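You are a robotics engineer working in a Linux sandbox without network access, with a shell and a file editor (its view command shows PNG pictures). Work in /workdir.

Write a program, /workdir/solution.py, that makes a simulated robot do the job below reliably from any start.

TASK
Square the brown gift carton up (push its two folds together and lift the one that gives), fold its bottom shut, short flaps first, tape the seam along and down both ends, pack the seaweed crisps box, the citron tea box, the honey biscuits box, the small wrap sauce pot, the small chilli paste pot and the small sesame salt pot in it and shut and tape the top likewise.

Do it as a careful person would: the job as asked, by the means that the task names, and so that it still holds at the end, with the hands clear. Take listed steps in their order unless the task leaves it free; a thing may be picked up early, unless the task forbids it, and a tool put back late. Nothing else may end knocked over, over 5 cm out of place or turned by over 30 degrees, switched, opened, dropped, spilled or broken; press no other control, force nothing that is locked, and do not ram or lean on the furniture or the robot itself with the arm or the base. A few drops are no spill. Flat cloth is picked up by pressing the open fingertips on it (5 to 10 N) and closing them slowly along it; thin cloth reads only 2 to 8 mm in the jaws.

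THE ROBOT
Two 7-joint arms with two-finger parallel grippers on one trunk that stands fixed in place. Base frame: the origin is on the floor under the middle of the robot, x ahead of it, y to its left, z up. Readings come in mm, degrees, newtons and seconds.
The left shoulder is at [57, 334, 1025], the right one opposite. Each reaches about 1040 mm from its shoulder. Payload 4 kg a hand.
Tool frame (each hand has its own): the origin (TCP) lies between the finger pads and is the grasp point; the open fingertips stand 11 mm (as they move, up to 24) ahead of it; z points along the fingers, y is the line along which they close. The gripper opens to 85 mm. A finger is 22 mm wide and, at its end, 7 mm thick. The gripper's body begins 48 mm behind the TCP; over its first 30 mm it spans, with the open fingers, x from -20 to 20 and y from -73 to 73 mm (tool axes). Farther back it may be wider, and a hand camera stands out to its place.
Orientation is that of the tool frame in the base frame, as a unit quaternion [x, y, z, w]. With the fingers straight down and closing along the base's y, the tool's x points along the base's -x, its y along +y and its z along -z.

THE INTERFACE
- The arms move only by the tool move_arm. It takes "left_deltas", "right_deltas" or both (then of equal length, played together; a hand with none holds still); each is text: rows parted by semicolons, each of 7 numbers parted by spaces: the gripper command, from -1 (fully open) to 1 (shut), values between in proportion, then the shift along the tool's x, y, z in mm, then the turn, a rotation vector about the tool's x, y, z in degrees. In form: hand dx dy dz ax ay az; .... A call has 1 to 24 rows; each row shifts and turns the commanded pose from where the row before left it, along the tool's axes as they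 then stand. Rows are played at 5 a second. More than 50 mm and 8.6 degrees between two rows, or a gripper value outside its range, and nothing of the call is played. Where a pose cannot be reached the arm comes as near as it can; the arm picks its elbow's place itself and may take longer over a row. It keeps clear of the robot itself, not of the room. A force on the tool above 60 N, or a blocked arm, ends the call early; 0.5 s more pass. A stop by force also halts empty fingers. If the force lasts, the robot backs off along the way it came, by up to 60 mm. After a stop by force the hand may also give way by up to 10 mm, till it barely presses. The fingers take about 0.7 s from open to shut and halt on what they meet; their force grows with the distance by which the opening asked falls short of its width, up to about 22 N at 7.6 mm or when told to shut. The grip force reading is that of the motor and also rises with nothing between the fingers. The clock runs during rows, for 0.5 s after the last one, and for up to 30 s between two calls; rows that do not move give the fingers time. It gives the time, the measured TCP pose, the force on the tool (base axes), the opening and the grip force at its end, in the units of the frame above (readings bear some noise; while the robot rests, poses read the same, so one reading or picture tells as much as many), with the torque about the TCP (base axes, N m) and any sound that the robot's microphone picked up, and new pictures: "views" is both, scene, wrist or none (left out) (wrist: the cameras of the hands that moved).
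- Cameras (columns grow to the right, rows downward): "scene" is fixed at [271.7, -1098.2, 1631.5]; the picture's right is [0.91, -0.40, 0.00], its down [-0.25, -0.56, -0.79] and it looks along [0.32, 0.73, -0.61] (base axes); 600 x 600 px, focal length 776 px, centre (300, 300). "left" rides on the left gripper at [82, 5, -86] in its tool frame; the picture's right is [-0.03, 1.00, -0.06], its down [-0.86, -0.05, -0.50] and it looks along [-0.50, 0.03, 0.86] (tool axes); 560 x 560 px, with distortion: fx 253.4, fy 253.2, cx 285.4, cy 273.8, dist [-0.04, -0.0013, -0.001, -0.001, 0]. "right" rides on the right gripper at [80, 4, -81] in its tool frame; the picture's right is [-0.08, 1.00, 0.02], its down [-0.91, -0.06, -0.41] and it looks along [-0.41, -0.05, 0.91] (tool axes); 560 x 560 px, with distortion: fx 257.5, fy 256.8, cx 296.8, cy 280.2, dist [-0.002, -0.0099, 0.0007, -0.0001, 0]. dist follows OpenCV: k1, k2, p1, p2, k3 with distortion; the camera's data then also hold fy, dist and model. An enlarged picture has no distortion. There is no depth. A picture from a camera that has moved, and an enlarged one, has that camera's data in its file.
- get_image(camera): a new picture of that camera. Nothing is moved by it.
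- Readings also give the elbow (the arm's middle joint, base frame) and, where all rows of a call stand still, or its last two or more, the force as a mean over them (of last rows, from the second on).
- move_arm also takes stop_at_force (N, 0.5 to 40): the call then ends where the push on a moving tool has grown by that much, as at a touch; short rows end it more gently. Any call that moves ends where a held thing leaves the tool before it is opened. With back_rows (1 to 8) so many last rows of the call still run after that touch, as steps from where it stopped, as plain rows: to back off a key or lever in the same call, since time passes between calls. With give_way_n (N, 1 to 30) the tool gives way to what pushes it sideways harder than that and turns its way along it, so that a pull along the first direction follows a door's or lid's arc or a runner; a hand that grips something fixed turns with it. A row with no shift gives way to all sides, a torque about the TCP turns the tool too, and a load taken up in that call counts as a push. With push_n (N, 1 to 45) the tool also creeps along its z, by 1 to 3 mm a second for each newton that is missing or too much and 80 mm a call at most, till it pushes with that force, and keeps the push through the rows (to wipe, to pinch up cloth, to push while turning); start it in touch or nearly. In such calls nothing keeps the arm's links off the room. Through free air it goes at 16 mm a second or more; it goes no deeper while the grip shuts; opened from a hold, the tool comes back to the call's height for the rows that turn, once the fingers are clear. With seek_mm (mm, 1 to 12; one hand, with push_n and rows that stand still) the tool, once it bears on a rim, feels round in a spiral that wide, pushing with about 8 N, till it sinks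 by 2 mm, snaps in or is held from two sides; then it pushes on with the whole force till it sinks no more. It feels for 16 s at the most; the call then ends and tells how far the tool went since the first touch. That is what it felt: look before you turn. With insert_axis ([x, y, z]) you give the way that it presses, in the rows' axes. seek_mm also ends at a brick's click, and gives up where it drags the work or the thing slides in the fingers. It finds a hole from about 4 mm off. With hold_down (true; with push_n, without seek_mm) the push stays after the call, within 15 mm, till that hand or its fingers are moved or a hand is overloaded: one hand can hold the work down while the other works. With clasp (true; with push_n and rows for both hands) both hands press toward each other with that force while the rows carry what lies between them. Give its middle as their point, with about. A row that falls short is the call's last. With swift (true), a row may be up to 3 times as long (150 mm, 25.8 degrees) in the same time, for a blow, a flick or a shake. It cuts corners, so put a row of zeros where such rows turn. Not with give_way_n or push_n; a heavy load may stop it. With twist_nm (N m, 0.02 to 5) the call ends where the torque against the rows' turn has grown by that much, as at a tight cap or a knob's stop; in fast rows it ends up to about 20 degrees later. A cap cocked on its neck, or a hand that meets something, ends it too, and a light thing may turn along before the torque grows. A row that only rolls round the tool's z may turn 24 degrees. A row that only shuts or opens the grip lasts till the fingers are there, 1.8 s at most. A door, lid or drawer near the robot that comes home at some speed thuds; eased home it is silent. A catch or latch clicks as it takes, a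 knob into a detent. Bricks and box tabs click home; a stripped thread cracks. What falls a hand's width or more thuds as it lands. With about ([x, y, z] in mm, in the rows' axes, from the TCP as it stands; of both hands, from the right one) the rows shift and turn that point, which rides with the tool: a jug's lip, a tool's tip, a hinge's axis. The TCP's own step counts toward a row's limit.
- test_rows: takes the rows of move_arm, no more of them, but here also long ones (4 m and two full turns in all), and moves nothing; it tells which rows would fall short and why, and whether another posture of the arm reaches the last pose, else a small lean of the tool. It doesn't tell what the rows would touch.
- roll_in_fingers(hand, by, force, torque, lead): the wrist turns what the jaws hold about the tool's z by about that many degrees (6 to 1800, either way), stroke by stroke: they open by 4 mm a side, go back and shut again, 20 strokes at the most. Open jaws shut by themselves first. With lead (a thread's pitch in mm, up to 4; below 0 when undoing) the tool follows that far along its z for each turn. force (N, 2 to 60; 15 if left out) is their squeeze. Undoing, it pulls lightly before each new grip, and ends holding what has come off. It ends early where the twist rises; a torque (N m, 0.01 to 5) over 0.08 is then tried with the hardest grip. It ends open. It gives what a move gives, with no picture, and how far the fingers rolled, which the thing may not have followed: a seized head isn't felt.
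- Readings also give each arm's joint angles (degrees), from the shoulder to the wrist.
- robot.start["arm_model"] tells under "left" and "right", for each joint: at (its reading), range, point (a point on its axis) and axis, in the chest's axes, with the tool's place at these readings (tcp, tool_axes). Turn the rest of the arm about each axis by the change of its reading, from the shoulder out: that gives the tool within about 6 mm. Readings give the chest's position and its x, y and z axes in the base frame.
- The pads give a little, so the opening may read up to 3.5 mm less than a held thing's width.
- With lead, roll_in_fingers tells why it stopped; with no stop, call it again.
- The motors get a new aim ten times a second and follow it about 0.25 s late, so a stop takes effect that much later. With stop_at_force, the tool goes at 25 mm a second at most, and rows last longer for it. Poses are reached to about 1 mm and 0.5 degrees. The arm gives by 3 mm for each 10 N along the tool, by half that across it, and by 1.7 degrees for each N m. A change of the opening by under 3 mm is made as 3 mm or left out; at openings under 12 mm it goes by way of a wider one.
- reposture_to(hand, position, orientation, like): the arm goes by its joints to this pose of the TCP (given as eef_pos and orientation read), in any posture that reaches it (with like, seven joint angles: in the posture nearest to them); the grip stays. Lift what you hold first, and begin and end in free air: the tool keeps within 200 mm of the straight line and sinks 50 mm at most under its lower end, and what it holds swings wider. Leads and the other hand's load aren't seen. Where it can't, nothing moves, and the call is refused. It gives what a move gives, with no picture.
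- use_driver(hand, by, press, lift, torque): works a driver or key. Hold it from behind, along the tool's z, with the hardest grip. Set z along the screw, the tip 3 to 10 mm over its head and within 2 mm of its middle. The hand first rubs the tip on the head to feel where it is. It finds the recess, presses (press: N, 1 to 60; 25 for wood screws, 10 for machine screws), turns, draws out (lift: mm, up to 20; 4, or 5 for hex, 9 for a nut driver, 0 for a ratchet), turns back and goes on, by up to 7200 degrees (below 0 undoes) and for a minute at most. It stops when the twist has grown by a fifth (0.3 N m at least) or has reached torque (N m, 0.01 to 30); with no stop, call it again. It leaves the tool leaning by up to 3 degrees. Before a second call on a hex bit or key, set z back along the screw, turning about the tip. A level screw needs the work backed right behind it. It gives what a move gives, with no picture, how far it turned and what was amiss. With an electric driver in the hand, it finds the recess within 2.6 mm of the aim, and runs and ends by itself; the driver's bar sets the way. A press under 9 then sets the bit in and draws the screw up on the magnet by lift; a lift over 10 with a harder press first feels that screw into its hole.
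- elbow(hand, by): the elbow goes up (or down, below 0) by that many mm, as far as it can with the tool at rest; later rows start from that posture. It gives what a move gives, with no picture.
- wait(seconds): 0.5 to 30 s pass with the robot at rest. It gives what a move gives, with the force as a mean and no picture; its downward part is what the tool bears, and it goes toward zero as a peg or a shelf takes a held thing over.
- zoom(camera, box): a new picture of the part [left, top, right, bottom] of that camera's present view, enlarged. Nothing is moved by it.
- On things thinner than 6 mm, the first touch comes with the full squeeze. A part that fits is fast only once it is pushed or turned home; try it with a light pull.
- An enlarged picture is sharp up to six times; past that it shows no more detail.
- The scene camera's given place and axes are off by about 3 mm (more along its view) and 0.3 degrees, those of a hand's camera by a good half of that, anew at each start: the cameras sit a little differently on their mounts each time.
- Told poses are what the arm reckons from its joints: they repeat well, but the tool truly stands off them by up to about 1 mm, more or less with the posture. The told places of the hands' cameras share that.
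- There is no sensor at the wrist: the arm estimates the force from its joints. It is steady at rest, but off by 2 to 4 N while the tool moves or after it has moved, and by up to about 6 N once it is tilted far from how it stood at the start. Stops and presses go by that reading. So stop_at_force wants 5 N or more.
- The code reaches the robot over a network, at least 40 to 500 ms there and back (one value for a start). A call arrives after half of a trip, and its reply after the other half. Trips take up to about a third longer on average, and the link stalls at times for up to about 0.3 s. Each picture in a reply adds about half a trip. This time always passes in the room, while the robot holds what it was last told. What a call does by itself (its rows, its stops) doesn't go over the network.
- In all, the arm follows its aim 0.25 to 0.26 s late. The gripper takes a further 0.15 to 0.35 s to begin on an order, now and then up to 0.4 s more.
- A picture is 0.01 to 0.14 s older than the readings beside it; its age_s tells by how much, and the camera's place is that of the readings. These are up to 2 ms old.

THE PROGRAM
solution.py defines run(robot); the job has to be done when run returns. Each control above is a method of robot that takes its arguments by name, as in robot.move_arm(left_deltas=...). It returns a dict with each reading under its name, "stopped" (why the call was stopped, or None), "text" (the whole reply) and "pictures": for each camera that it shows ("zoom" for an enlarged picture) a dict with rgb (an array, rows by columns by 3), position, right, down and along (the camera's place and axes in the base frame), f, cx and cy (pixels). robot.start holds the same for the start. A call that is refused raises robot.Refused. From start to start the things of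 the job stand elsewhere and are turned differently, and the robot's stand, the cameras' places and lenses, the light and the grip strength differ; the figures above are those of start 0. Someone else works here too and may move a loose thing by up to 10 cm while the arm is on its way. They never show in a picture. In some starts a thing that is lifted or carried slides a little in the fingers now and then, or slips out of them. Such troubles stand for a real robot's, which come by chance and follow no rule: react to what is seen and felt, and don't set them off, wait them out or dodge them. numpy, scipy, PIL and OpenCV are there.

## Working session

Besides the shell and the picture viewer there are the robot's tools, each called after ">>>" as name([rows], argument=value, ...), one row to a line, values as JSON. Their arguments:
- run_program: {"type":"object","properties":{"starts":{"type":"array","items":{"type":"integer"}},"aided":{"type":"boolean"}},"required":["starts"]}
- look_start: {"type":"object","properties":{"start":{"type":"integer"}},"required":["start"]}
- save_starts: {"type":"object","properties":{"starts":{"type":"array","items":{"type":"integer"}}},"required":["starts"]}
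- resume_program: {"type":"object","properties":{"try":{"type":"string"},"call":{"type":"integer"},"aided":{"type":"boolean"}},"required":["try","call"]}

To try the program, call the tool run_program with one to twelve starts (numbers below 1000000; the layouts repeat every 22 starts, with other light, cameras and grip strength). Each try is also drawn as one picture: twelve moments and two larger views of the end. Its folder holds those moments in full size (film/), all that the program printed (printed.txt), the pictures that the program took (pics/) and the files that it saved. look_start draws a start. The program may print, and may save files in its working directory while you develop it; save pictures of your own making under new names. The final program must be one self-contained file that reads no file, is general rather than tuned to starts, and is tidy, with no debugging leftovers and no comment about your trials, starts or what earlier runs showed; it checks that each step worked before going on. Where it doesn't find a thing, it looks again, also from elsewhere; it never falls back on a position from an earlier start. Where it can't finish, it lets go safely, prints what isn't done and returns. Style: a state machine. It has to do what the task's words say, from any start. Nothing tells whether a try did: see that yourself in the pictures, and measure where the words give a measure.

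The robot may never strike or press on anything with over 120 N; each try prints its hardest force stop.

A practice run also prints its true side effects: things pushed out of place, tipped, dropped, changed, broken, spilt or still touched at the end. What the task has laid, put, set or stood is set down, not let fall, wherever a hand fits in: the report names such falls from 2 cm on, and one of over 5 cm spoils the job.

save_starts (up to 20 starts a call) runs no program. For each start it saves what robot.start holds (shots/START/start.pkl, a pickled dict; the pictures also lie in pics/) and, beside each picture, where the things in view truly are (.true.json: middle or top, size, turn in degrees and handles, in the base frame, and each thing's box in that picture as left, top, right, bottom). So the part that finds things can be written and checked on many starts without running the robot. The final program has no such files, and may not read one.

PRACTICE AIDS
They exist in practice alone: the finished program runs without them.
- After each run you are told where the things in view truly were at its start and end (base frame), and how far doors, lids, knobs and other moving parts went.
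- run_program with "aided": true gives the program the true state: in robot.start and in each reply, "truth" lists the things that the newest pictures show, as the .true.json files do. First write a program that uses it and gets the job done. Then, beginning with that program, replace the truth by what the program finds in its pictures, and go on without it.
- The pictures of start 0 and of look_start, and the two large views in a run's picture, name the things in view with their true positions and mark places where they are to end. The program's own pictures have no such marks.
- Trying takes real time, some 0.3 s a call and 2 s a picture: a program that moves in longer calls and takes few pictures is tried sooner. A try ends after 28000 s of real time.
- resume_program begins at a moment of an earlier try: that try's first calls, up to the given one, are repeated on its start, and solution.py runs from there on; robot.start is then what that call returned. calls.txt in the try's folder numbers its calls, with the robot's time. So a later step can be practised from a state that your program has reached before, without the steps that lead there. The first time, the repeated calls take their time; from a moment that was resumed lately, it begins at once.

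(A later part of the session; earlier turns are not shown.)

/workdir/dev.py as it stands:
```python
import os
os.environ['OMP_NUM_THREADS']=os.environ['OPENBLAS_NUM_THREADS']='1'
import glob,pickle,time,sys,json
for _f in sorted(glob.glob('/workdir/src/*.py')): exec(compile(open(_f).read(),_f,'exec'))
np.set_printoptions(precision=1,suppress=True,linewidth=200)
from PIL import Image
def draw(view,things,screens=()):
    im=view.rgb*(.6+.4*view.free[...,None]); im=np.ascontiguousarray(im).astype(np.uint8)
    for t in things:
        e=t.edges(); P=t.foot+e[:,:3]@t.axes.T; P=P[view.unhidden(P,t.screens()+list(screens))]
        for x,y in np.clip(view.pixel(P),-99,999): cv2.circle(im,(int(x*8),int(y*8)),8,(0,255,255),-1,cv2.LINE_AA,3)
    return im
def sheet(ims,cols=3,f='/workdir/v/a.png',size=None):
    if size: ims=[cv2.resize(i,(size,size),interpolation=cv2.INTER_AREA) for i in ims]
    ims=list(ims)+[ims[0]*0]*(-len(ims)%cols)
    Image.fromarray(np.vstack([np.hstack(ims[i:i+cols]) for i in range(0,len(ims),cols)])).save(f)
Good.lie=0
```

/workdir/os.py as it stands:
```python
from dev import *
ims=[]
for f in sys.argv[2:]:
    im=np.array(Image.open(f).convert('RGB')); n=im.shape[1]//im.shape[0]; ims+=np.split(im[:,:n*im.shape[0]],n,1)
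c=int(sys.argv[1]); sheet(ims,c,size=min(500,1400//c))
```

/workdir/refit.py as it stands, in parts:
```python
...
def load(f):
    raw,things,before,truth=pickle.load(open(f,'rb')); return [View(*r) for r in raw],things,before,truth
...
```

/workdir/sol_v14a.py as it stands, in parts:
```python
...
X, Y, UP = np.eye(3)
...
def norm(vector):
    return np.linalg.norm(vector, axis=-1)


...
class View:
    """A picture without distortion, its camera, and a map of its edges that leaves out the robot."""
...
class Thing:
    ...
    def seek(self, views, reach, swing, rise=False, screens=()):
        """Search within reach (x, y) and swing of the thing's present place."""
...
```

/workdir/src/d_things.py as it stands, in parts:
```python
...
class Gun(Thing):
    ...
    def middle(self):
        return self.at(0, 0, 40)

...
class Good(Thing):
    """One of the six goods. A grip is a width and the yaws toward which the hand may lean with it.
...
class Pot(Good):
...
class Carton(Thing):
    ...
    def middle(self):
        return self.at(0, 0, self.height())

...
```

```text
truly, at the start (base frame, mm): brown gift carton middle [681.0, -175.0, 733.0], turned -86.0 degrees; seaweed crisps box middle [611.0, 87.0, 753.0], turned -14.0 degrees; brown gift carton inside top [642.0, -178.0, 814.0], turned -86.0 degrees; citron tea box middle [665.0, 224.0, 753.0], turned -102.0 degrees; honey biscuits box middle [648.0, 145.0, 753.0], turned -5.0 degrees; small wrap sauce pot middle [729.0, 109.0, 753.0], turned 18.0 degrees; small chilli paste pot middle [746.0, 195.0, 753.0], turned 172.0 degrees; small sesame salt pot middle [692.0, 34.0, 753.0], turned -120.0 degrees; goods tray middle [677.0, 141.0, 737.0], turned -22.0 degrees; brown gift carton left bottom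 flap middle [597.0, -155.0, 739.0], turned to 0.0 degrees (shut 90.0, open 0.0); brown gift carton front bottom flap middle [595.0, -181.0, 733.0], turned to 0.0 degrees (shut 90.0, open 0.0); brown gift carton left wall middle [679.0, -150.0, 739.0], turned to 2.0 degrees (shut 90.0, open 0.0); brown gift carton back bottom flap middle [605.0, -340.0, 742.0], turned to 0.0 degrees (shut 90.0, open 0.0); brown gift carton right bottom flap middle [611.0, -365.0, 735.0], turned to -0.0 degrees (shut 90.0, open 0.0); brown gift carton left top flap middle [762.0, -145.0, 739.0], turned to 0.0 degrees (shut 90.0, open 0.0); brown gift carton back wall middle [692.0, -335.0, 742.0], turned to 178.0 degrees (shut 90.0, open 0.0)
truly, at the end (base frame, mm): brown gift carton middle [747.0, -227.0, 778.0], turned -92.0 degrees; seaweed crisps box middle [662.0, -225.0, 788.0], turned -3.0 degrees; brown gift carton inside top [665.0, -223.0, 739.0], turned -92.0 degrees; citron tea box middle [666.0, -288.0, 792.0], turned 178.0 degrees; honey biscuits box middle [669.0, -168.0, 792.0], turned -2.0 degrees; small wrap sauce pot middle [667.0, -168.0, 756.0], turned 88.0 degrees; small chilli paste pot middle [662.0, -284.0, 756.0], turned 7.0 degrees; small sesame salt pot middle [665.0, -226.0, 752.0], turned -165.0 degrees; brown gift carton right top flap middle [661.0, -292.0, 820.0], turned to 90.0 degrees (shut 90.0, open 0.0); brown gift carton right wall middle [661.0, -333.0, 778.0], turned to 88.0 degrees (shut 90.0, open 0.0); brown gift carton back top flap middle [624.0, -227.0, 824.0], turned to 90.3 degrees (shut 90.0, open 0.0)
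truly, parts that move: brown gift carton left bottom flap turns from 90 (shut) to 0 (open) degrees: 0 at the start, 0 to 93.3 on the way, 89.7 at the end; brown gift carton front bottom flap turns from 90 (shut) to 0 (open) degrees: 0 at the start, -0.5 to 90.3 on the way, 90 at the end; brown gift carton left wall turns from 90 (shut) to 0 (open) degrees: 2 at the start, 2 to 91 on the way, 88 at the end; brown gift carton back bottom flap turns from 90 (shut) to 0 (open) degrees: 0 at the start, 0 to 90.3 on the way, 90 at the end; brown gift carton right bottom flap turns from 90 (shut) to 0 (open) degrees: -0 at the start, -0 to 91.3 on the way, 89.7 at the end; brown gift carton left top flap turns from 90 (shut) to 0 (open) degrees: 0 at the start, 0 to 92.5 on the way, 90 at the end; brown gift carton back wall turns from 90 (shut) to 0 (open) degrees: 178 at the start, 45 to 178 on the way, 92 at the end; brown gift carton right wall turns from 90 (shut) to 0 (open) degrees: 2 at the start, 2 to 135 on the way, 88 at the end
Trouble in pack: the right hand met something on its way
The carton is packed, shut and taped.

start 147: the program ran to its end; ended at 1302 s after 523 calls; force stops 0; side effects: none; picture: runs/100_start147/film.png
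truly, at the start (base frame, mm): brown gift carton middle [662.0, -56.0, 737.0], turned -101.0 degrees; seaweed crisps box middle [763.0, 211.0, 757.0], turned -83.0 degrees; brown gift carton inside top [623.0, -48.0, 819.0], turned -101.0 degrees; citron tea box middle [608.0, 213.0, 757.0], turned 91.0 degrees; honey biscuits box middle [682.0, 228.0, 757.0], turned 9.0 degrees; small wrap sauce pot middle [592.0, 117.0, 757.0], turned -13.0 degrees; small chilli paste pot middle [779.0, 123.0, 757.0], turned 145.0 degrees; small sesame salt pot middle [676.0, 145.0, 757.0], turned 70.0 degrees; brown gift carton back bottom flap middle [546.0, -196.0, 746.0], turned to 0.0 degrees (shut 90.0, open 0.0); brown gift carton right bottom flap middle [545.0, -221.0, 740.0], turned to -0.0 degrees (shut 90.0, open 0.0); brown gift carton back wall middle [630.0, -213.0, 746.0], turned to 178.0 degrees (shut 90.0, open 0.0); brown gift carton front bottom flap middle [577.0, -39.0, 737.0], turned to 0.0 degrees (shut 90.0, open 0.0); brown gift carton right wall middle [625.0, -238.0, 740.0], turned to 2.0 degrees (shut 90.0, open 0.0); brown gift carton left bottom flap middle [586.0, -15.0, 744.0], turned to 0.0 degrees (shut 90.0, open 0.0); brown gift carton left wall middle [667.0, -31.0, 744.0], turned to 2.0 degrees (shut 90.0, open 0.0); brown gift carton back top flap middle [715.0, -230.0, 746.0], turned to 0.0 degrees (shut 90.0, open 0.0)
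truly, at the end (base frame, mm): brown gift carton middle [744.0, -104.0, 783.0], turned -82.0 degrees; seaweed crisps box middle [664.0, -119.0, 794.0], turned -171.0 degrees; brown gift carton inside top [663.0, -116.0, 743.0], turned -82.0 degrees; citron tea box middle [655.0, -60.0, 796.0], turned -172.0 degrees; honey biscuits box middle [674.0, -179.0, 796.0], turned 8.0 degrees; small wrap sauce pot middle [664.0, -116.0, 758.0], turned 175.0 degrees; small chilli paste pot middle [654.0, -58.0, 760.0], turned -148.0 degrees; small sesame salt pot middle [673.0, -178.0, 760.0], turned -15.0 degrees
truly, parts that move: brown gift carton back bottom flap turns from 90 (shut) to 0 (open) degrees: 0 at the start, 0 to 90.3 on the way, 90 at the end; brown gift carton right bottom flap turns from 90 (shut) to 0 (open) degrees: -0 at the start, -0 to 91.5 on the way, 89.7 at the end; brown gift carton back wall turns from 90 (shut) to 0 (open) degrees: 178 at the start, 45 to 178 on the way, 92 at the end; brown gift carton front bottom flap turns from 90 (shut) to 0 (open) degrees: 0 at the start, -0.8 to 90.3 on the way, 90 at the end; brown gift carton right wall turns from 90 (shut) to 0 (open) degrees: 2 at the start, 2 to 135 on the way, 88 at the end; brown gift carton left bottom flap turns from 90 (shut) to 0 (open) degrees: 0 at the start, 0 to 91.6 on the way, 89.7 at the end; brown gift carton left wall turns from 90 (shut) to 0 (open) degrees: 2 at the start, 2 to 90.7 on the way, 88 at the end; brown gift carton back top flap turns from 90 (shut) to 0 (open) degrees: 0 at the start, 0 to 90.3 on the way, 90.3 at the end
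The carton is packed, shut and taped.

start 148: the program ran to its end; ended at 1354 s after 492 calls; force stops 0; side effects: none; picture: runs/100_start148/film.png
truly, at the start (base frame, mm): brown gift carton middle [653.0, -242.0, 745.0], turned -118.0 degrees; seaweed crisps box middle [761.0, -25.0, 765.0], turned -118.0 degrees; brown gift carton inside top [618.0, -223.0, 826.0], turned -118.0 degrees; citron tea box middle [669.0, -2.0, 765.0], turned -154.0 degrees; honey biscuits box middle [592.0, -8.0, 765.0], turned -85.0 degrees; small wrap sauce pot middle [671.0, 75.0, 765.0], turned -144.0 degrees; small chilli paste pot middle [595.0, 72.0, 765.0], turned -139.0 degrees; small sesame salt pot middle [759.0, 58.0, 765.0], turned 12.0 degrees; brown gift carton back bottom flap middle [501.0, -342.0, 754.0], turned to 0.0 degrees (shut 90.0, open 0.0); brown gift carton front bottom flap middle [576.0, -201.0, 745.0], turned to 0.0 degrees (shut 90.0, open 0.0); brown gift carton left bottom flap middle [592.0, -181.0, 751.0], turned to 0.0 degrees (shut 90.0, open 0.0); brown gift carton right bottom flap middle [493.0, -366.0, 747.0], turned to -0.0 degrees (shut 90.0, open 0.0); goods tray middle [681.0, 27.0, 749.0], turned 84.0 degrees; brown gift carton back wall middle [578.0, -383.0, 754.0], turned to 178.0 degrees (shut 90.0, open 0.0); brown gift carton left wall middle [664.0, -219.0, 751.0], turned to 2.0 degrees (shut 90.0, open 0.0); brown gift carton right wall middle [566.0, -405.0, 747.0], turned to 2.0 degrees (shut 90.0, open 0.0)
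truly, at the end (base frame, mm): brown gift carton middle [732.0, -274.0, 790.0], turned -91.0 degrees; brown gift carton inside top [650.0, -273.0, 751.0], turned -91.0 degrees; citron tea box middle [649.0, -335.0, 804.0], turned -1.0 degrees; honey biscuits box middle [650.0, -215.0, 804.0], turned 179.0 degrees; small wrap sauce pot middle [650.0, -335.0, 768.0], turned 57.0 degrees; small chilli paste pot middle [650.0, -213.0, 768.0], turned 155.0 degrees; small sesame salt pot middle [650.0, -274.0, 766.0], turned -119.0 degrees; brown gift carton right top flap middle [648.0, -341.0, 832.0], turned to 90.0 degrees (shut 90.0, open 0.0); brown gift carton right wall middle [648.0, -382.0, 790.0], turned to 88.0 degrees (shut 90.0, open 0.0); brown gift carton back top flap middle [609.0, -277.0, 836.0], turned to 90.2 degrees (shut 90.0, open 0.0); brown gift carton back wall middle [568.0, -277.0, 790.0], turned to 92.0 degrees (shut 90.0, open 0.0); red tape gun middle [675.0, -587.0, 772.0], turned 26.0 degrees; brown gift carton front top flap middle [691.0, -273.0, 836.0], turned to 90.3 degrees (shut 90.0, open 0.0)
truly, parts that move: brown gift carton back bottom flap turns from 90 (shut) to 0 (open) degrees: 0 at the start, 0 to 90.3 on the way, 90 at the end; brown gift carton front bottom flap turns from 90 (shut) to 0 (open) degrees: 0 at the start, -0.4 to 90.3 on the way, 90 at the end; brown gift carton left bottom flap turns from 90 (shut) to 0 (open) degrees: 0 at the start, 0 to 91.2 on the way, 89.7 at the end; brown gift carton right bottom flap turns from 90 (shut) to 0 (open) degrees: -0 at the start, -0 to 90.9 on the way, 89.7 at the end; brown gift carton back wall turns from 90 (shut) to 0 (open) degrees: 178 at the start, 45 to 178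 on the way, 92 at the end; brown gift carton left wall turns from 90 (shut) to 0 (open) degrees: 2 at the start, 2 to 91.1 on the way, 88 at the end; brown gift carton right wall turns from 90 (shut) to 0 (open) degrees: 2 at the start, 2 to 135 on the way, 88 at the end; brown gift carton right top flap turns from 90 (shut) to 0 (open) degrees: -0 at the start, -0 to 92.1 on the way, 90 at the end
The carton is packed, shut and taped.

start 149: the program ran to its end; ended at 1491 s after 600 calls; force stops 0; side effects: none; picture: runs/100_start149/film.png
truly, at the start (base frame, mm): brown gift carton middle [656.0, -323.0, 744.0], turned -98.0 degrees; seaweed crisps box middle [758.0, 35.0, 765.0], turned 90.0 degrees; brown gift carton inside top [617.0, -317.0, 826.0], turned -98.0 degrees; citron tea box middle [763.0, -40.0, 765.0], turned 7.0 degrees; honey biscuits box middle [771.0, -100.0, 765.0], turned 7.0 degrees; small wrap sauce pot middle [698.0, -133.0, 765.0], turned 27.0 degrees; small chilli paste pot middle [666.0, -54.0, 765.0], turned 65.0 degrees; small sesame salt pot middle [662.0, 26.0, 765.0], turned 43.0 degrees; brown gift carton left bottom flap middle [578.0, -286.0, 751.0], turned to 0.0 degrees (shut 90.0, open 0.0); brown gift carton front bottom flap middle [570.0, -310.0, 744.0], turned to 0.0 degrees (shut 90.0, open 0.0); brown gift carton left wall middle [659.0, -298.0, 751.0], turned to 2.0 degrees (shut 90.0, open 0.0); brown gift carton back bottom flap middle [548.0, -469.0, 754.0], turned to 0.0 degrees (shut 90.0, open 0.0); brown gift carton right bottom flap middle [548.0, -494.0, 747.0], turned to -0.0 degrees (shut 90.0, open 0.0); brown gift carton back wall middle [633.0, -481.0, 754.0],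 turned to 178.0 degrees (shut 90.0, open 0.0); goods tray middle [724.0, -39.0, 749.0], turned -171.0 degrees; brown gift carton left top flap middle [741.0, -309.0, 751.0], turned to 0.0 degrees (shut 90.0, open 0.0)
truly, at the end (base frame, mm): brown gift carton middle [712.0, -379.0, 790.0], turned -92.0 degrees; seaweed crisps box middle [629.0, -440.0, 804.0], turned -1.0 degrees; brown gift carton inside top [630.0, -377.0, 750.0], turned -92.0 degrees; citron tea box middle [630.0, -379.0, 800.0], turned 178.0 degrees; honey biscuits box middle [631.0, -320.0, 804.0], turned 179.0 degrees; small chilli paste pot middle [632.0, -318.0, 768.0], turned 110.0 degrees; small sesame salt pot middle [629.0, -440.0, 768.0], turned -57.0 degrees; brown gift carton back top flap middle [589.0, -381.0, 836.0], turned to 90.2 degrees (shut 90.0, open 0.0); brown gift carton right top flap middle [627.0, -446.0, 832.0], turned to 90.0 degrees (shut 90.0, open 0.0); brown gift carton back wall middle [548.0, -380.0, 790.0], turned to 91.9 degrees (shut 90.0, open 0.0); brown gift carton right wall middle [627.0, -486.0, 790.0], turned to 88.1 degrees (shut 90.0, open 0.0); brown gift carton front top flap middle [671.0, -378.0, 835.0], turned to 90.3 degrees (shut 90.0, open 0.0); brown gift carton left top flap middle [633.0, -313.0, 832.0], turned to 90.0 degrees (shut 90.0, open 0.0); brown gift carton back bottom flap middle [589.0, -381.0, 744.0], turned to 90.0 degrees (shut 90.0, open 0.0); red tape gun middle [645.0, -690.0, 772.0], turned -5.0 degrees; brown gift carton left wall middle [633.0, -273.0, 790.0], turned to 88.1 degrees (shut 90.0, open 0.0)
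truly, parts that move: brown gift carton left bottom flap turns from 90 (shut) to 0 (open) degrees: 0 at the start, 0 to 92.2 on the way, 89.7 at the end; brown gift carton front bottom flap turns from 90 (shut) to 0 (open) degrees: 0 at the start, -1.4 to 90.3 on the way, 90 at the end; brown gift carton left wall turns from 90 (shut) to 0 (open) degrees: 2 at the start, 2 to 91.1 on the way, 88.1 at the end; brown gift carton back bottom flap turns from 90 (shut) to 0 (open) degrees: 0 at the start, 0 to 90.3 on the way, 90 at the end; brown gift carton right bottom flap turns from 90 (shut) to 0 (open) degrees: -0 at the start, -0 to 91.6 on the way, 89.7 at the end; brown gift carton back wall turns from 90 (shut) to 0 (open) degrees: 178 at the start, 45 to 178 on the way, 91.9 at the end; brown gift carton left top flap turns from 90 (shut) to 0 (open) degrees: 0 at the start, -0.1 to 92.3 on the way, 90 at the end; brown gift carton right wall turns from 90 (shut) to 0 (open) degrees: 2 at the start, 2 to 135 on the way, 88.1 at the end
Trouble in tape: the tape gun has turned too far in the fingers
The carton is packed, shut and taped.

start 150: the program ran to its end; ended at 1282 s after 559 calls; force stops 0; side effects: none; picture: runs/100_start150/film.png
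truly, at the start (base frame, mm): brown gift carton middle [707.0, -60.0, 739.0], turned -106.0 degrees; seaweed crisps box middle [736.0, 261.0, 759.0], turned 1.0 degrees; brown gift carton inside top [669.0, -49.0, 821.0], turned -106.0 degrees; citron tea box middle [760.0, 342.0, 759.0], turned 149.0 degrees; honey biscuits box middle [704.0, 197.0, 759.0], turned 10.0 degrees; small wrap sauce pot middle [641.0, 278.0, 759.0], turned 87.0 degrees; small chilli paste pot middle [626.0, 195.0, 759.0], turned 41.0 degrees; small sesame salt pot middle [674.0, 353.0, 759.0], turned 82.0 degrees; brown gift carton back bottom flap middle [580.0, -190.0, 749.0], turned to 0.0 degrees (shut 90.0, open 0.0); brown gift carton right bottom flap middle [577.0, -215.0, 742.0], turned to -0.0 degrees (shut 90.0, open 0.0); brown gift carton back wall middle [663.0, -214.0, 749.0], turned to 178.0 degrees (shut 90.0, open 0.0); brown gift carton front bottom flap middle [624.0, -36.0, 739.0], turned to 0.0 degrees (shut 90.0, open 0.0); brown gift carton left bottom flap middle [635.0, -13.0, 746.0], turned to 0.0 degrees (shut 90.0, open 0.0); brown gift carton right wall middle [656.0, -238.0, 742.0], turned to 2.0 degrees (shut 90.0, open 0.0); brown gift carton left wall middle [714.0, -36.0, 746.0], turned to 2.0 degrees (shut 90.0, open 0.0); brown gift carton back top flap middle [746.0, -238.0, 749.0], turned to 0.0 degrees (shut 90.0, open 0.0)
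truly, at the end (base frame, mm): brown gift carton middle [713.0, -116.0, 785.0], turned -87.0 degrees; seaweed crisps box middle [628.0, -62.0, 799.0], turned -177.0 degrees; brown gift carton inside top [632.0, -120.0, 745.0], turned -87.0 degrees; citron tea box middle [634.0, -183.0, 799.0], turned 2.0 degrees; honey biscuits box middle [631.0, -122.0, 795.0], turned 3.0 degrees; small wrap sauce pot middle [628.0, -65.0, 763.0], turned -170.0 degrees; small chilli paste pot middle [632.0, -123.0, 759.0], turned -55.0 degrees; small sesame salt pot middle [636.0, -181.0, 763.0], turned -25.0 degrees
truly, parts that move: brown gift carton back bottom flap turns from 90 (shut) to 0 (open) degrees: 0 at the start, 0 to 90.3 on the way, 90 at the end; brown gift carton right bottom flap turns from 90 (shut) to 0 (open) degrees: -0 at the start, -0 to 91.5 on the way, 89.7 at the end; brown gift carton back wall turns from 90 (shut) to 0 (open) degrees: 178 at the start, 45 to 178 on the way, 92 at the end; brown gift carton front bottom flap turns from 90 (shut) to 0 (open) degrees: 0 at the start, -0.4 to 90.3 on the way, 90 at the end; brown gift carton left bottom flap turns from 90 (shut) to 0 (open) degrees: 0 at the start, 0 to 91.9 on the way, 89.7 at the end; brown gift carton right wall turns from 90 (shut) to 0 (open) degrees: 2 at the start, 2 to 135 on the way, 88 at the end; brown gift carton left wall turns from 90 (shut) to 0 (open) degrees: 2 at the start, 2 to 90.5 on the way, 88 at the end; brown gift carton back top flap turns from 90 (shut) to 0 (open) degrees: 0 at the start, 0 to 90.3 on the way, 90.3 at the end
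The carton is packed, shut and taped.

start 151: the program ran to its end; ended at 1295 s after 493 calls; force stops 0; side effects: none; picture: runs/100_start151/film.png
truly, at the start (base frame, mm): brown gift carton middle [670.0, -205.0, 732.0], turned -111.0 degrees; seaweed crisps box middle [623.0, 172.0, 752.0], turned 11.0 degrees; brown gift carton inside top [633.0, -190.0, 814.0], turned -111.0 degrees; citron tea box middle [643.0, 3.0, 752.0], turned -6.0 degrees; honey biscuits box middle [629.0, 98.0, 752.0], turned 166.0 degrees; small wrap sauce pot middle [702.0, 169.0, 752.0], turned -91.0 degrees; small chilli paste pot middle [706.0, 86.0, 752.0], turned -53.0 degrees; small sesame salt pot middle [735.0, 21.0, 752.0], turned 173.0 degrees; brown gift carton back bottom flap middle [532.0, -323.0, 742.0], turned to 0.0 degrees (shut 90.0, open 0.0); brown gift carton front bottom flap middle [590.0, -174.0, 732.0], turned to 0.0 degrees (shut 90.0, open 0.0); brown gift carton left bottom flap middle [602.0, -152.0, 739.0], turned to 0.0 degrees (shut 90.0, open 0.0); brown gift carton back wall middle [613.0, -354.0, 742.0], turned to 178.0 degrees (shut 90.0, open 0.0); brown gift carton left wall middle [679.0, -181.0, 739.0], turned to 2.0 degrees (shut 90.0, open 0.0); goods tray middle [664.0, 96.0, 736.0], turned 7.0 degrees; brown gift carton back top flap middle [693.0, -385.0, 742.0], turned to 0.0 degrees (shut 90.0, open 0.0); brown gift carton left top flap middle [756.0, -211.0, 739.0], turned to 0.0 degrees (shut 90.0, open 0.0)
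truly, at the end (base frame, mm): brown gift carton middle [731.0, -265.0, 778.0], turned -92.0 degrees; seaweed crisps box middle [623.0, 172.0, 752.0], turned 11.0 degrees; brown gift carton inside top [649.0, -263.0, 738.0], turned -92.0 degrees; citron tea box middle [650.0, -265.0, 790.0], turned -1.0 degrees; honey biscuits box middle [652.0, -205.0, 792.0], turned 178.0 degrees; small wrap sauce pot middle [649.0, -323.0, 756.0], turned 169.0 degrees; small chilli paste pot middle [652.0, -203.0, 756.0], turned -5.0 degrees; brown gift carton right top flap middle [646.0, -332.0, 820.0], turned to 90.0 degrees (shut 90.0, open 0.0); brown gift carton right wall middle [645.0, -372.0, 778.0], turned to 88.0 degrees (shut 90.0, open 0.0); brown gift carton back top flap middle [608.0, -267.0, 823.0], turned to 90.3 degrees (shut 90.0, open 0.0); brown gift carton back wall middle [567.0, -265.0, 778.0], turned to 92.0 degrees (shut 90.0, open 0.0); brown gift carton front top flap middle [690.0, -264.0, 823.0], turned to 90.3 degrees (shut 90.0, open 0.0)
truly, parts that move: brown gift carton back bottom flap turns from 90 (shut) to 0 (open) degrees: 0 at the start, 0 to 90.3 on the way, 90 at the end; brown gift carton front bottom flap turns from 90 (shut) to 0 (open) degrees: 0 at the start, 0 to 90.3 on the way, 90 at the end; brown gift carton left bottom flap turns from 90 (shut) to 0 (open) degrees: 0 at the start, 0 to 94.2 on the way, 89.7 at the end; brown gift carton back wall turns from 90 (shut) to 0 (open) degrees: 178 at the start, 45 to 178 on the way, 92 at the end; brown gift carton left wall turns from 90 (shut) to 0 (open) degrees: 2 at the start, 2 to 91.3 on the way, 88 at the end; brown gift carton back top flap turns from 90 (shut) to 0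 (open) degrees: 0 at the start, 0 to 90.3 on the way, 90.3 at the end; brown gift carton left top flap turns from 90 (shut) to 0 (open) degrees: 0 at the start, 0 to 92.9 on the way, 90 at the end; brown gift carton right wall turns from 90 (shut) to 0 (open) degrees: 2 at the start, 2 to 135 on the way, 88 at the end
Trouble in pack: the carton is not where it was
The carton is packed, shut and taped.

start 152: the program ran to its end; ended at 1331 s after 553 calls; force stops 0; side effects: none; picture: runs/100_start152/film.png
truly, at the start (base frame, mm): brown gift carton middle [672.0, -316.0, 734.0], turned -124.0 degrees; seaweed crisps box middle [799.0, -65.0, 754.0], turned 126.0 degrees; brown gift carton inside top [640.0, -294.0, 815.0], turned -124.0 degrees; citron tea box middle [711.0, -60.0, 754.0], turned 84.0 degrees; honey biscuits box middle [629.0, -47.0, 754.0], turned -102.0 degrees; small wrap sauce pot middle [740.0, 17.0, 754.0], turned 63.0 degrees; small chilli paste pot middle [812.0, 16.0, 754.0], turned -68.0 degrees; small sesame salt pot middle [647.0, 37.0, 754.0], turned 103.0 degrees; brown gift carton back bottom flap middle [512.0, -400.0, 743.0], turned to 0.0 degrees (shut 90.0, open 0.0); brown gift carton right bottom flap middle [501.0, -423.0, 736.0], turned to -0.0 degrees (shut 90.0, open 0.0); brown gift carton front bottom flap middle [601.0, -267.0, 734.0], turned to 0.0 degrees (shut 90.0, open 0.0); brown gift carton left bottom flap middle [618.0, -249.0, 740.0], turned to 0.0 degrees (shut 90.0, open 0.0); brown gift carton back wall middle [583.0, -448.0, 743.0], turned to 178.0 degrees (shut 90.0, open 0.0); brown gift carton right wall middle [569.0, -469.0, 736.0], turned to 2.0 degrees (shut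 90.0, open 0.0); brown gift carton left wall middle [686.0, -295.0, 740.0], turned to 2.0 degrees (shut 90.0, open 0.0); brown gift carton back top flap middle [655.0, -496.0, 743.0], turned to 0.0 degrees (shut 90.0, open 0.0)
truly, at the end (base frame, mm): brown gift carton middle [708.0, -329.0, 779.0], turned -92.0 degrees; citron tea box middle [627.0, -271.0, 793.0], turned 178.0 degrees; honey biscuits box middle [626.0, -388.0, 793.0], turned 178.0 degrees; small wrap sauce pot middle [627.0, -270.0, 757.0], turned 114.0 degrees; small chilli paste pot middle [627.0, -329.0, 754.0], turned -108.0 degrees; small sesame salt pot middle [625.0, -392.0, 757.0], turned -83.0 degrees; brown gift carton right top flap middle [623.0, -396.0, 821.0], turned to 90.0 degrees (shut 90.0, open 0.0); brown gift carton back top flap middle [585.0, -331.0, 825.0], turned to 90.3 degrees (shut 90.0, open 0.0); brown gift carton right wall middle [623.0, -436.0, 779.0], turned to 88.0 degrees (shut 90.0, open 0.0); brown gift carton back wall middle [544.0, -330.0, 779.0], turned to 92.0 degrees (shut 90.0, open 0.0); brown gift carton front top flap middle [667.0, -328.0, 825.0], turned to 90.3 degrees (shut 90.0, open 0.0); brown gift carton left top flap middle [629.0, -263.0, 821.0], turned to 90.0 degrees (shut 90.0, open 0.0); red tape gun middle [674.0, -698.0, 761.0], turned 6.0 degrees
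truly, parts that move: brown gift carton back bottom flap turns from 90 (shut) to 0 (open) degrees: 0 at the start, 0 to 90.3 on the way, 90 at the end; brown gift carton right bottom flap turns from 90 (shut) to 0 (open) degrees: -0 at the start, -0 to 90.8 on the way, 89.7 at the end; brown gift carton front bottom flap turns from 90 (shut) to 0 (open) degrees: 0 at the start, -0.1 to 90.3 on the way, 90 at the end; brown gift carton left bottom flap turns from 90 (shut) to 0 (open) degrees: 0 at the start, 0 to 91.1 on the way, 89.7 at the end; brown gift carton back wall turns from 90 (shut) to 0 (open) degrees: 178 at the start, 45 to 178 on the way, 92 at the end; brown gift carton right wall turns from 90 (shut) to 0 (open) degrees: 2 at the start, 2 to 135 on the way, 88 at the end; brown gift carton left wall turns from 90 (shut) to 0 (open) degrees: 2 at the start, 2 to 91.2 on the way, 88 at the end; brown gift carton back top flap turns from 90 (shut) to 0 (open) degrees: 0 at the start, 0 to 90.3 on the way, 90.3 at the end
Trouble in pack: the pot is not properly between the fingers
The carton is packed, shut and taped.

start 153: the program ran to its end; ended at 1921 s after 769 calls; force stops 1, the hardest at 60 N; side effects: none; picture: runs/100_start153/film.png
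truly, at the start (base frame, mm): brown gift carton middle [655.0, -278.0, 751.0], turned -70.0 degrees; seaweed crisps box middle [630.0, 51.0, 771.0], turned -85.0 degrees; brown gift carton inside top [618.0, -291.0, 833.0], turned -70.0 degrees; citron tea box middle [786.0, -12.0, 771.0], turned 61.0 degrees; honey biscuits box middle [711.0, 24.0, 771.0], turned 7.0 degrees; small wrap sauce pot middle [612.0, -28.0, 771.0], turned -38.0 degrees; small chilli paste pot middle [740.0, -89.0, 771.0], turned -52.0 degrees; small sesame salt pot middle [676.0, -49.0, 771.0], turned 14.0 degrees; brown gift carton left bottom flap middle [569.0, -283.0, 758.0], turned to 0.0 degrees (shut 90.0, open 0.0); brown gift carton front bottom flap middle [574.0, -308.0, 751.0], turned to 0.0 degrees (shut 90.0, open 0.0); brown gift carton back bottom flap middle [629.0, -458.0, 761.0], turned to 0.0 degrees (shut 90.0, open 0.0); brown gift carton left wall middle [646.0, -254.0, 758.0], turned to 2.0 degrees (shut 90.0, open 0.0); brown gift carton back wall middle [710.0, -428.0, 761.0], turned to 178.0 degrees (shut 90.0, open 0.0); brown gift carton left top flap middle [724.0, -226.0, 758.0], turned to 0.0 degrees (shut 90.0, open 0.0); brown gift carton front top flap middle [736.0, -248.0, 751.0], turned to 0.0 degrees (shut 90.0, open 0.0); brown gift carton back top flap middle [791.0, -398.0, 761.0], turned to 0.0 degrees (shut 90.0, open 0.0)
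truly, at the end (base frame, mm): brown gift carton middle [708.0, -292.0, 797.0], turned -90.0 degrees; seaweed crisps box middle [627.0, -355.0, 811.0], turned -180.0 degrees; brown gift carton inside top [627.0, -292.0, 757.0], turned -90.0 degrees; citron tea box middle [627.0, -296.0, 807.0], turned -180.0 degrees; honey biscuits box middle [626.0, -233.0, 811.0], turned 0.0 degrees; small wrap sauce pot middle [627.0, -354.0, 775.0], turned 112.0 degrees; small chilli paste pot middle [628.0, -295.0, 771.0], turned -163.0 degrees; small sesame salt pot middle [627.0, -235.0, 775.0], turned -23.0 degrees; brown gift carton right top flap middle [626.0, -361.0, 839.0], turned to 90.0 degrees (shut 90.0, open 0.0); brown gift carton back top flap middle [585.0, -298.0, 842.0], turned to 90.3 degrees (shut 90.0, open 0.0); brown gift carton right wall middle [627.0, -402.0, 797.0], turned to 88.1 degrees (shut 90.0, open 0.0); brown gift carton back wall middle [545.0, -298.0, 797.0], turned to 91.9 degrees (shut 90.0, open 0.0); brown gift carton front top flap middle [668.0, -292.0, 842.0], turned to 90.3 degrees (shut 90.0, open 0.0); brown gift carton left top flap middle [628.0, -229.0, 839.0], turned to 90.0 degrees (shut 90.0, open 0.0); brown gift carton back bottom flap middle [585.0, -298.0, 751.0], turned to 90.0 degrees (shut 90.0, open 0.0); red tape gun middle [682.0, -669.0, 778.0], turned -20.0 degrees
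truly, parts that move: brown gift carton left bottom flap turns from 90 (shut) to 0 (open) degrees: 0 at the start, 0 to 91.1 on the way, 89.7 at the end; brown gift carton front bottom flap turns from 90 (shut) to 0 (open) degrees: 0 at the start, -1.3 to 90.3 on the way, 90 at the end; brown gift carton back bottom flap turns from 90 (shut) to 0 (open) degrees: 0 at the start, 0 to 90.3 on the way, 90 at the end; brown gift carton left wall turns from 90 (shut) to 0 (open) degrees: 2 at the start, 2 to 91.3 on the way, 88.1 at the end; brown gift carton back wall turns from 90 (shut) to 0 (open) degrees: 178 at the start, 45 to 178 on the way, 91.9 at the end; brown gift carton left top flap turns from 90 (shut) to 0 (open) degrees: 0 at the start, 0 to 92 on the way, 90 at the end; brown gift carton front top flap turns from 90 (shut) to 0 (open) degrees: 0 at the start, -0.6 to 90.3 on the way, 90.3 at the end; brown gift carton back top flap turns from 90 (shut) to 0 (open) degrees: 0 at the start, -0.4 to 90.3 on the way, 90.3 at the end
Trouble in square_up: stopped in row 8 (left hand): the force on the tool passed its limit at 60 N (the readings are from after the stop); the commanded pose is now the measured one
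Trouble in tape: the tape gun has turned too far in the fingers
Trouble in pack: the box has not come up with the hand
Trouble in tape: the tape gun has turned too far in the fingers
The carton is packed, shut and taped.
```

```bash
cd /workdir; cat ends.py; python3 ends.py 100; ls runs/100_start151 runs/100_start151/pics | head -150 | tr '\n' ' '; cat runs/100_start151/printed.txt
```

```text
import sys,glob
from PIL import Image, ImageDraw
ds=sorted(glob.glob('runs/%s_start*'%sys.argv[1]))
ds=[d for d in ds if len(sys.argv)<3 or d.split('start')[1] in sys.argv[2:]]
W=380
cols=4
im=Image.new('RGB',(W*cols,W*((len(ds)+cols-1)//cols)))
for i,d in enumerate(ds):
    f=sorted(glob.glob(d+'/film/*.png'))[-1]
    a=Image.open(f).convert('RGB'); s=a.size[0]/600
    a=a.crop((int(130*s),int(130*s),int(600*s),int(600*s))).resize((W,W),Image.LANCZOS)
    ImageDraw.Draw(a).text((4,4),d.split('start')[1],fill=(255,255,0))
    im.paste(a,(W*(i%cols),W*(i//cols)))
im.save('v/a.png')
runs/100_start151: calls.txt film film.png pics printed.txt solution.py  runs/100_start151/pics: 000_left.json 000_left.png 000_right.json 000_right.png 000_scene.json 000_scene.png 004_zoom.json 004_zoom.png 007_zoom.json 007_zoom.png 011_zoom.json 011_zoom.png 014_zoom.json 014_zoom.png 017_zoom.json 017_zoom.png 025_zoom.json 025_zoom.png 026_zoom.json 026_zoom.png 050_zoom.json 050_zoom.png 054_zoom.json 054_zoom.png 063_zoom.json 063_zoom.png 064_zoom.json 064_zoom.png 083_zoom.json 083_zoom.png 088_zoom.json 088_zoom.png 095_zoom.json 095_zoom.png 096_zoom.json 096_zoom.png 107_zoom.json 107_zoom.png 112_zoom.json 112_zoom.png 119_zoom.json 119_zoom.png 120_zoom.json 120_zoom.png 129_zoom.json 129_zoom.png 130_zoom.json 130_zoom.png 160_zoom.json 160_zoom.png 169_zoom.json 169_zoom.png 221_zoom.json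 221_zoom.png 224_zoom.json 224_zoom.png 226_zoom.json 226_zoom.png 228_zoom.json 228_zoom.png 237_zoom.json 237_zoom.png 238_zoom.json 238_zoom.png 248_zoom.json 248_zoom.png 252_zoom.json 252_zoom.png 260_zoom.json 260_zoom.png 261_zoom.json 261_zoom.png 271_zoom.json 271_zoom.png 275_zoom.json 275_zoom.png 277_zoom.json 277_zoom.png 283_zoom.json 283_zoom.png 292_zoom.json 292_zoom.png 299_zoom.json 299_zoom.png 304_zoom.json 304_zoom.png 313_zoom.json 313_zoom.png 320_zoom.json 320_zoom.png 325_zoom.json 325_zoom.png 335_zoom.json 335_zoom.png 341_zoom.json 341_zoom.png 345_zoom.json 345_zoom.png 359_zoom.json 359_zoom.png 365_zoom.json 365_zoom.png 370_zoom.json 370_zoom.png 384_zoom.json 384_zoom.png 390_zoom.json 390_zoom.png 395_zoom.json 395_zoom.png 419_zoom.json 419_zoom.png 431_zoom.json 431_zoom.png 433_zoom.json 433_zoom.png 435_zoom.json 435_zoom.png 437_zoom.json 437_zoom.png 439_zoom.json 439_zoom.png 443_zoom.json 443_zoom.png 445_zoom.json 445_zoom.png 447_zoom.json 447_zoom.png 451_zoom.json 451_zoom.png 452_zoom.json 452_zoom.png 460_zoom.json 460_zoom.png 461_zoom.json 461_zoom.png 485_zoom.json 485_zoom.png 494_zoom.json 494_zoom.png 542_zoom.json Trouble in pack: the carton is not where it was
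The carton is packed, shut and taped.
```

View /workdir/v/a.png

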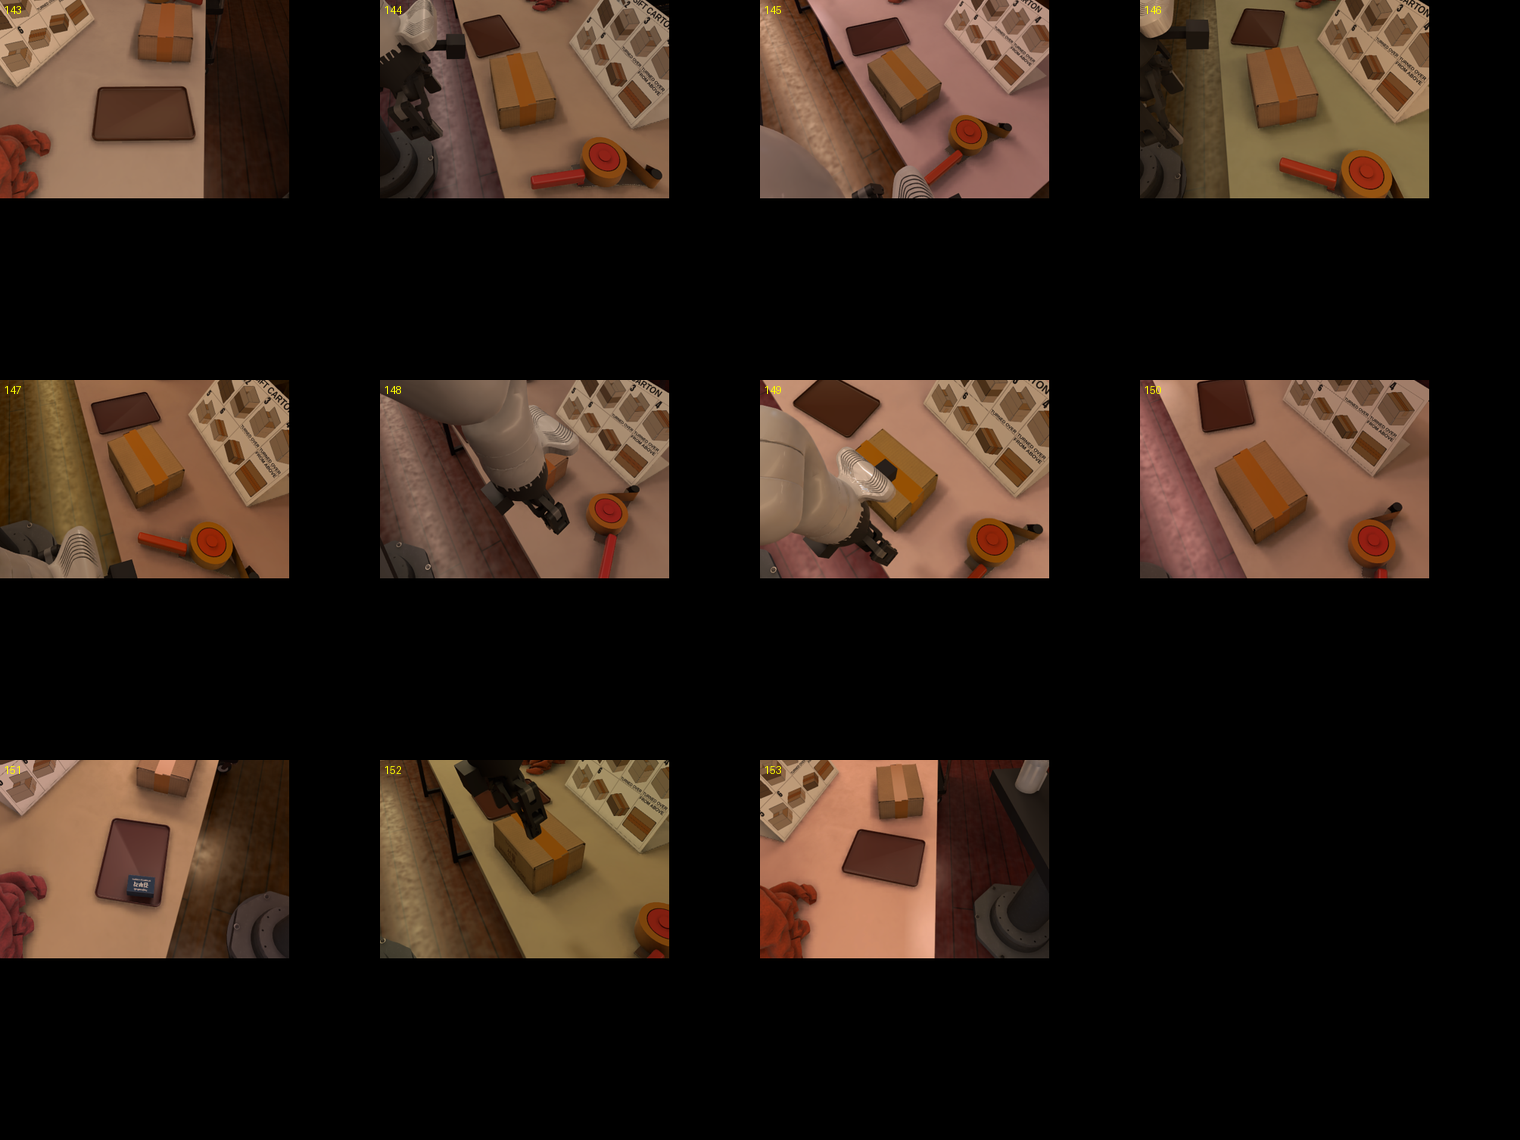

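```bash
cd /workdir && ./py os.py 4 $(for n in 384 390 395 419 431 433 435 437; do echo runs/100_start151/pics/${n}_zoom.png; done); sed -n '385,445p' runs/100_start151/calls.txt | awk '{printf "%s:%s:%s ",$1,$2,substr($4,1,4)}'; cat runs/100_start151/pics/395_zoom.json | head -c 600
```

```text
385:991.1:repo 386:991.4:zoom 387:997.9:repo 388:1001.5:repo 389:1001.8:zoom 390:1008.5:repo 391:1008.9:zoom 392:1015.2:repo 393:1015.5:zoom 394:1023.9:repo 395:1026.2:move 396:1029.4:repo 397:1029.8:zoom 398:1030.3:zoom 399:1033.0:move 400:1036.5:move 401:1038.3:move 402:1041.0:move 403:1043.0:move 404:1044.8:move 405:1047.9:repo 406:1048.2:zoom 407:1048.8:zoom 408:1051.5:move 409:1053.4:move 410:1057.4:move 411:1059.3:move 412:1061.5:move 413:1063.3:repo 414:1064.6:repo 415:1070.3:move 416:1072.9:move 417:1074.2:move 418:1075.4:move 419:1076.8:move 420:1079.5:move 421:1081.6:move 422:1086.5:repo 423:1091.3:repo 424:1096.8:move 425:1098.3:move 426:1099.5:move 427:1101.1:move 428:1103.3:move 429:1111.9:repo 430:1112.3:zoom 431:1118.1:move 432:1119.6:move 433:1121.7:move 434:1123.1:move 435:1125.4:move 436:1131.9:repo 437:1136.2:repo 438:1136.5:zoom 439:1138.8:move 440:1140.6:move 441:1142.1:move 442:1143.3:move 443:1146.4:move 444:1150.3:move 445:1155.1:move {"position": [624.8, 204.2, 959.3], "right": [0.9797, 0.199, -0.0242], "down": [0.1924, -0.9673, -0.1656], "along": [-0.0563, 0.1575, -0.9859], "f": 765.9, "cx": 286.1, "cy": 41.3, "age_s": 0.123}
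```

View /workdir/v/a.png

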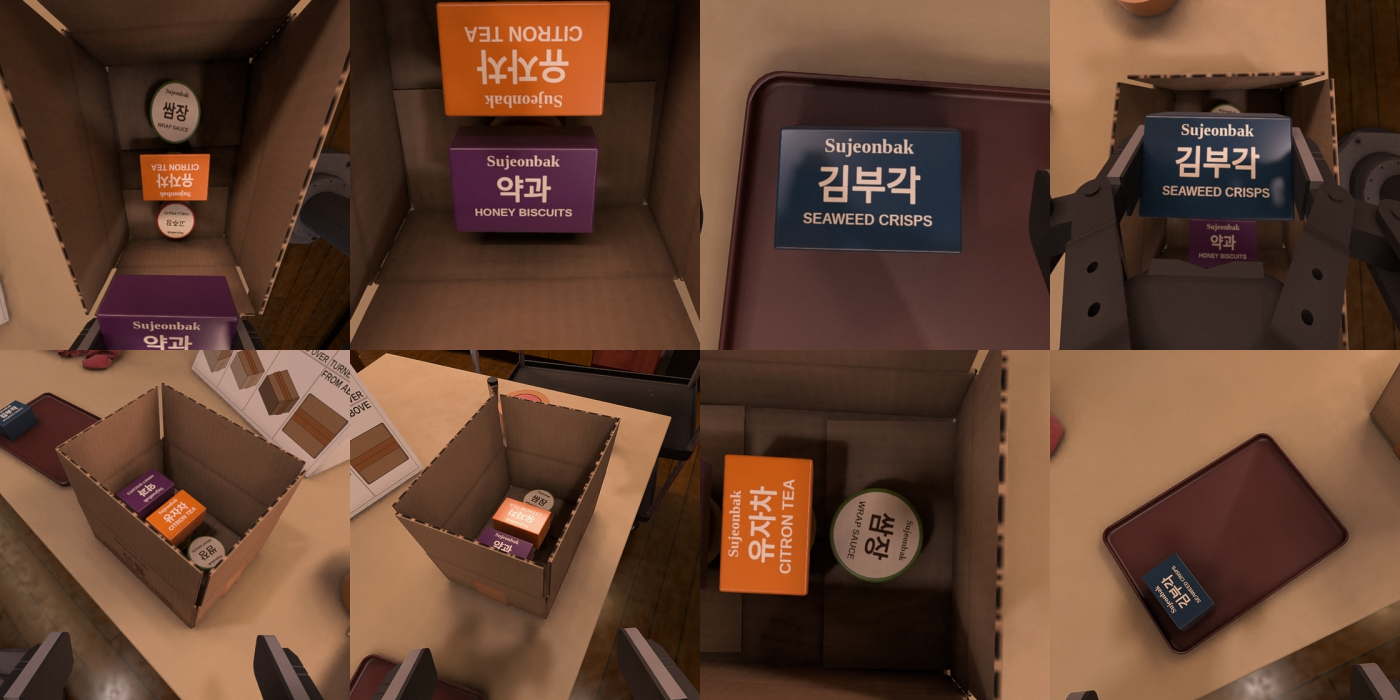

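```bash
cd /workdir && grep -n "def slot" -A12 src/d_things.py; cat > t1.py <<'E'
from dev import *
Good.lie=0
def job(f):
    raws,things,_,T=pickle.load(open(f,'rb')); v=View(*raws[0]); s=things[0]
    d=min([norm(s.middle()-t['centre']) for k,t in T.items() if k.endswith(s.NAME) and 'goal' not in k]+[999])
    u=0
    if isinstance(s,Box): u=Pot(s.foot-36*UP,0).seek([v],16,0)
    return f,s.NAME,d<15,s.score,u
if __name__=='__main__':
    from multiprocessing import Pool
    fs=sorted(f for n in ('073','075','084','09?') for f in glob.glob('runs/%s_*/v_*_packed.pkl'%n))
    R=Pool(2).map(job,fs)
    for n in('pot','box'):
        for t in(True,False):
            a=np.array([r[3:] for r in R if r[1:3]==(n,t)]); print(n,t,len(a),*[np.percentile(x,[0,2,50,98,100]).round(2).tolist() for x in (a[:,0],a[:,1],a[:,0]-a[:,1])])
E
./py t1.py
```

```text
322:    def slot(self, number):
323-        """A good at its place in the carton: a row of pots, and a row of boxes on top of them."""
324-        layer, index = divmod(number, 3)
325-        kind, spacing = ((Pot, 61), (Box, 60))[layer]
326-        return kind(self.at((0, -1, 1)[index] * spacing, 0, (1, 2, 2)[index] * CARD + layer * Pot.HEIGHT), self.yaw + 90)
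327-
328-    def wall(self, side):
329-        """Middle, outward normal, length and height of a wall, measured from the middle of the four."""
330-        across, sign = heading(self.angle['corner']), 1 if side in ('right', 'far') else -1
331-        if side in SHORT_FLAPS:
332-            normal = sign * np.array([across[1], -across[0], 0])
333-            return sign * 105 * X + normal * CARD / 2, normal, 160, 83.2
334-        return sign * (80 * across + Y * CARD / 2), sign * Y, 210, 90.6
pot True 98 [0.39, 0.47, 0.59, 0.69, 0.75] [0.0, 0.0, 0.0, 0.0, 0.0] [0.39, 0.47, 0.59, 0.69, 0.75]
pot False 20 [0.08, 0.09, 0.13, 0.17, 0.17] [0.0, 0.0, 0.0, 0.0, 0.0] [0.08, 0.09, 0.13, 0.17, 0.17]
box True 91 [0.38, 0.42, 0.6, 0.69, 0.72] [0.18, 0.19, 0.23, 0.28, 0.29] [0.15, 0.22, 0.36, 0.44, 0.46]
box False 14 [0.18, 0.19, 0.24, 0.25, 0.26] [0.55, 0.55, 0.62, 0.65, 0.65] [-0.44, -0.44, -0.38, -0.31, -0.3]
```

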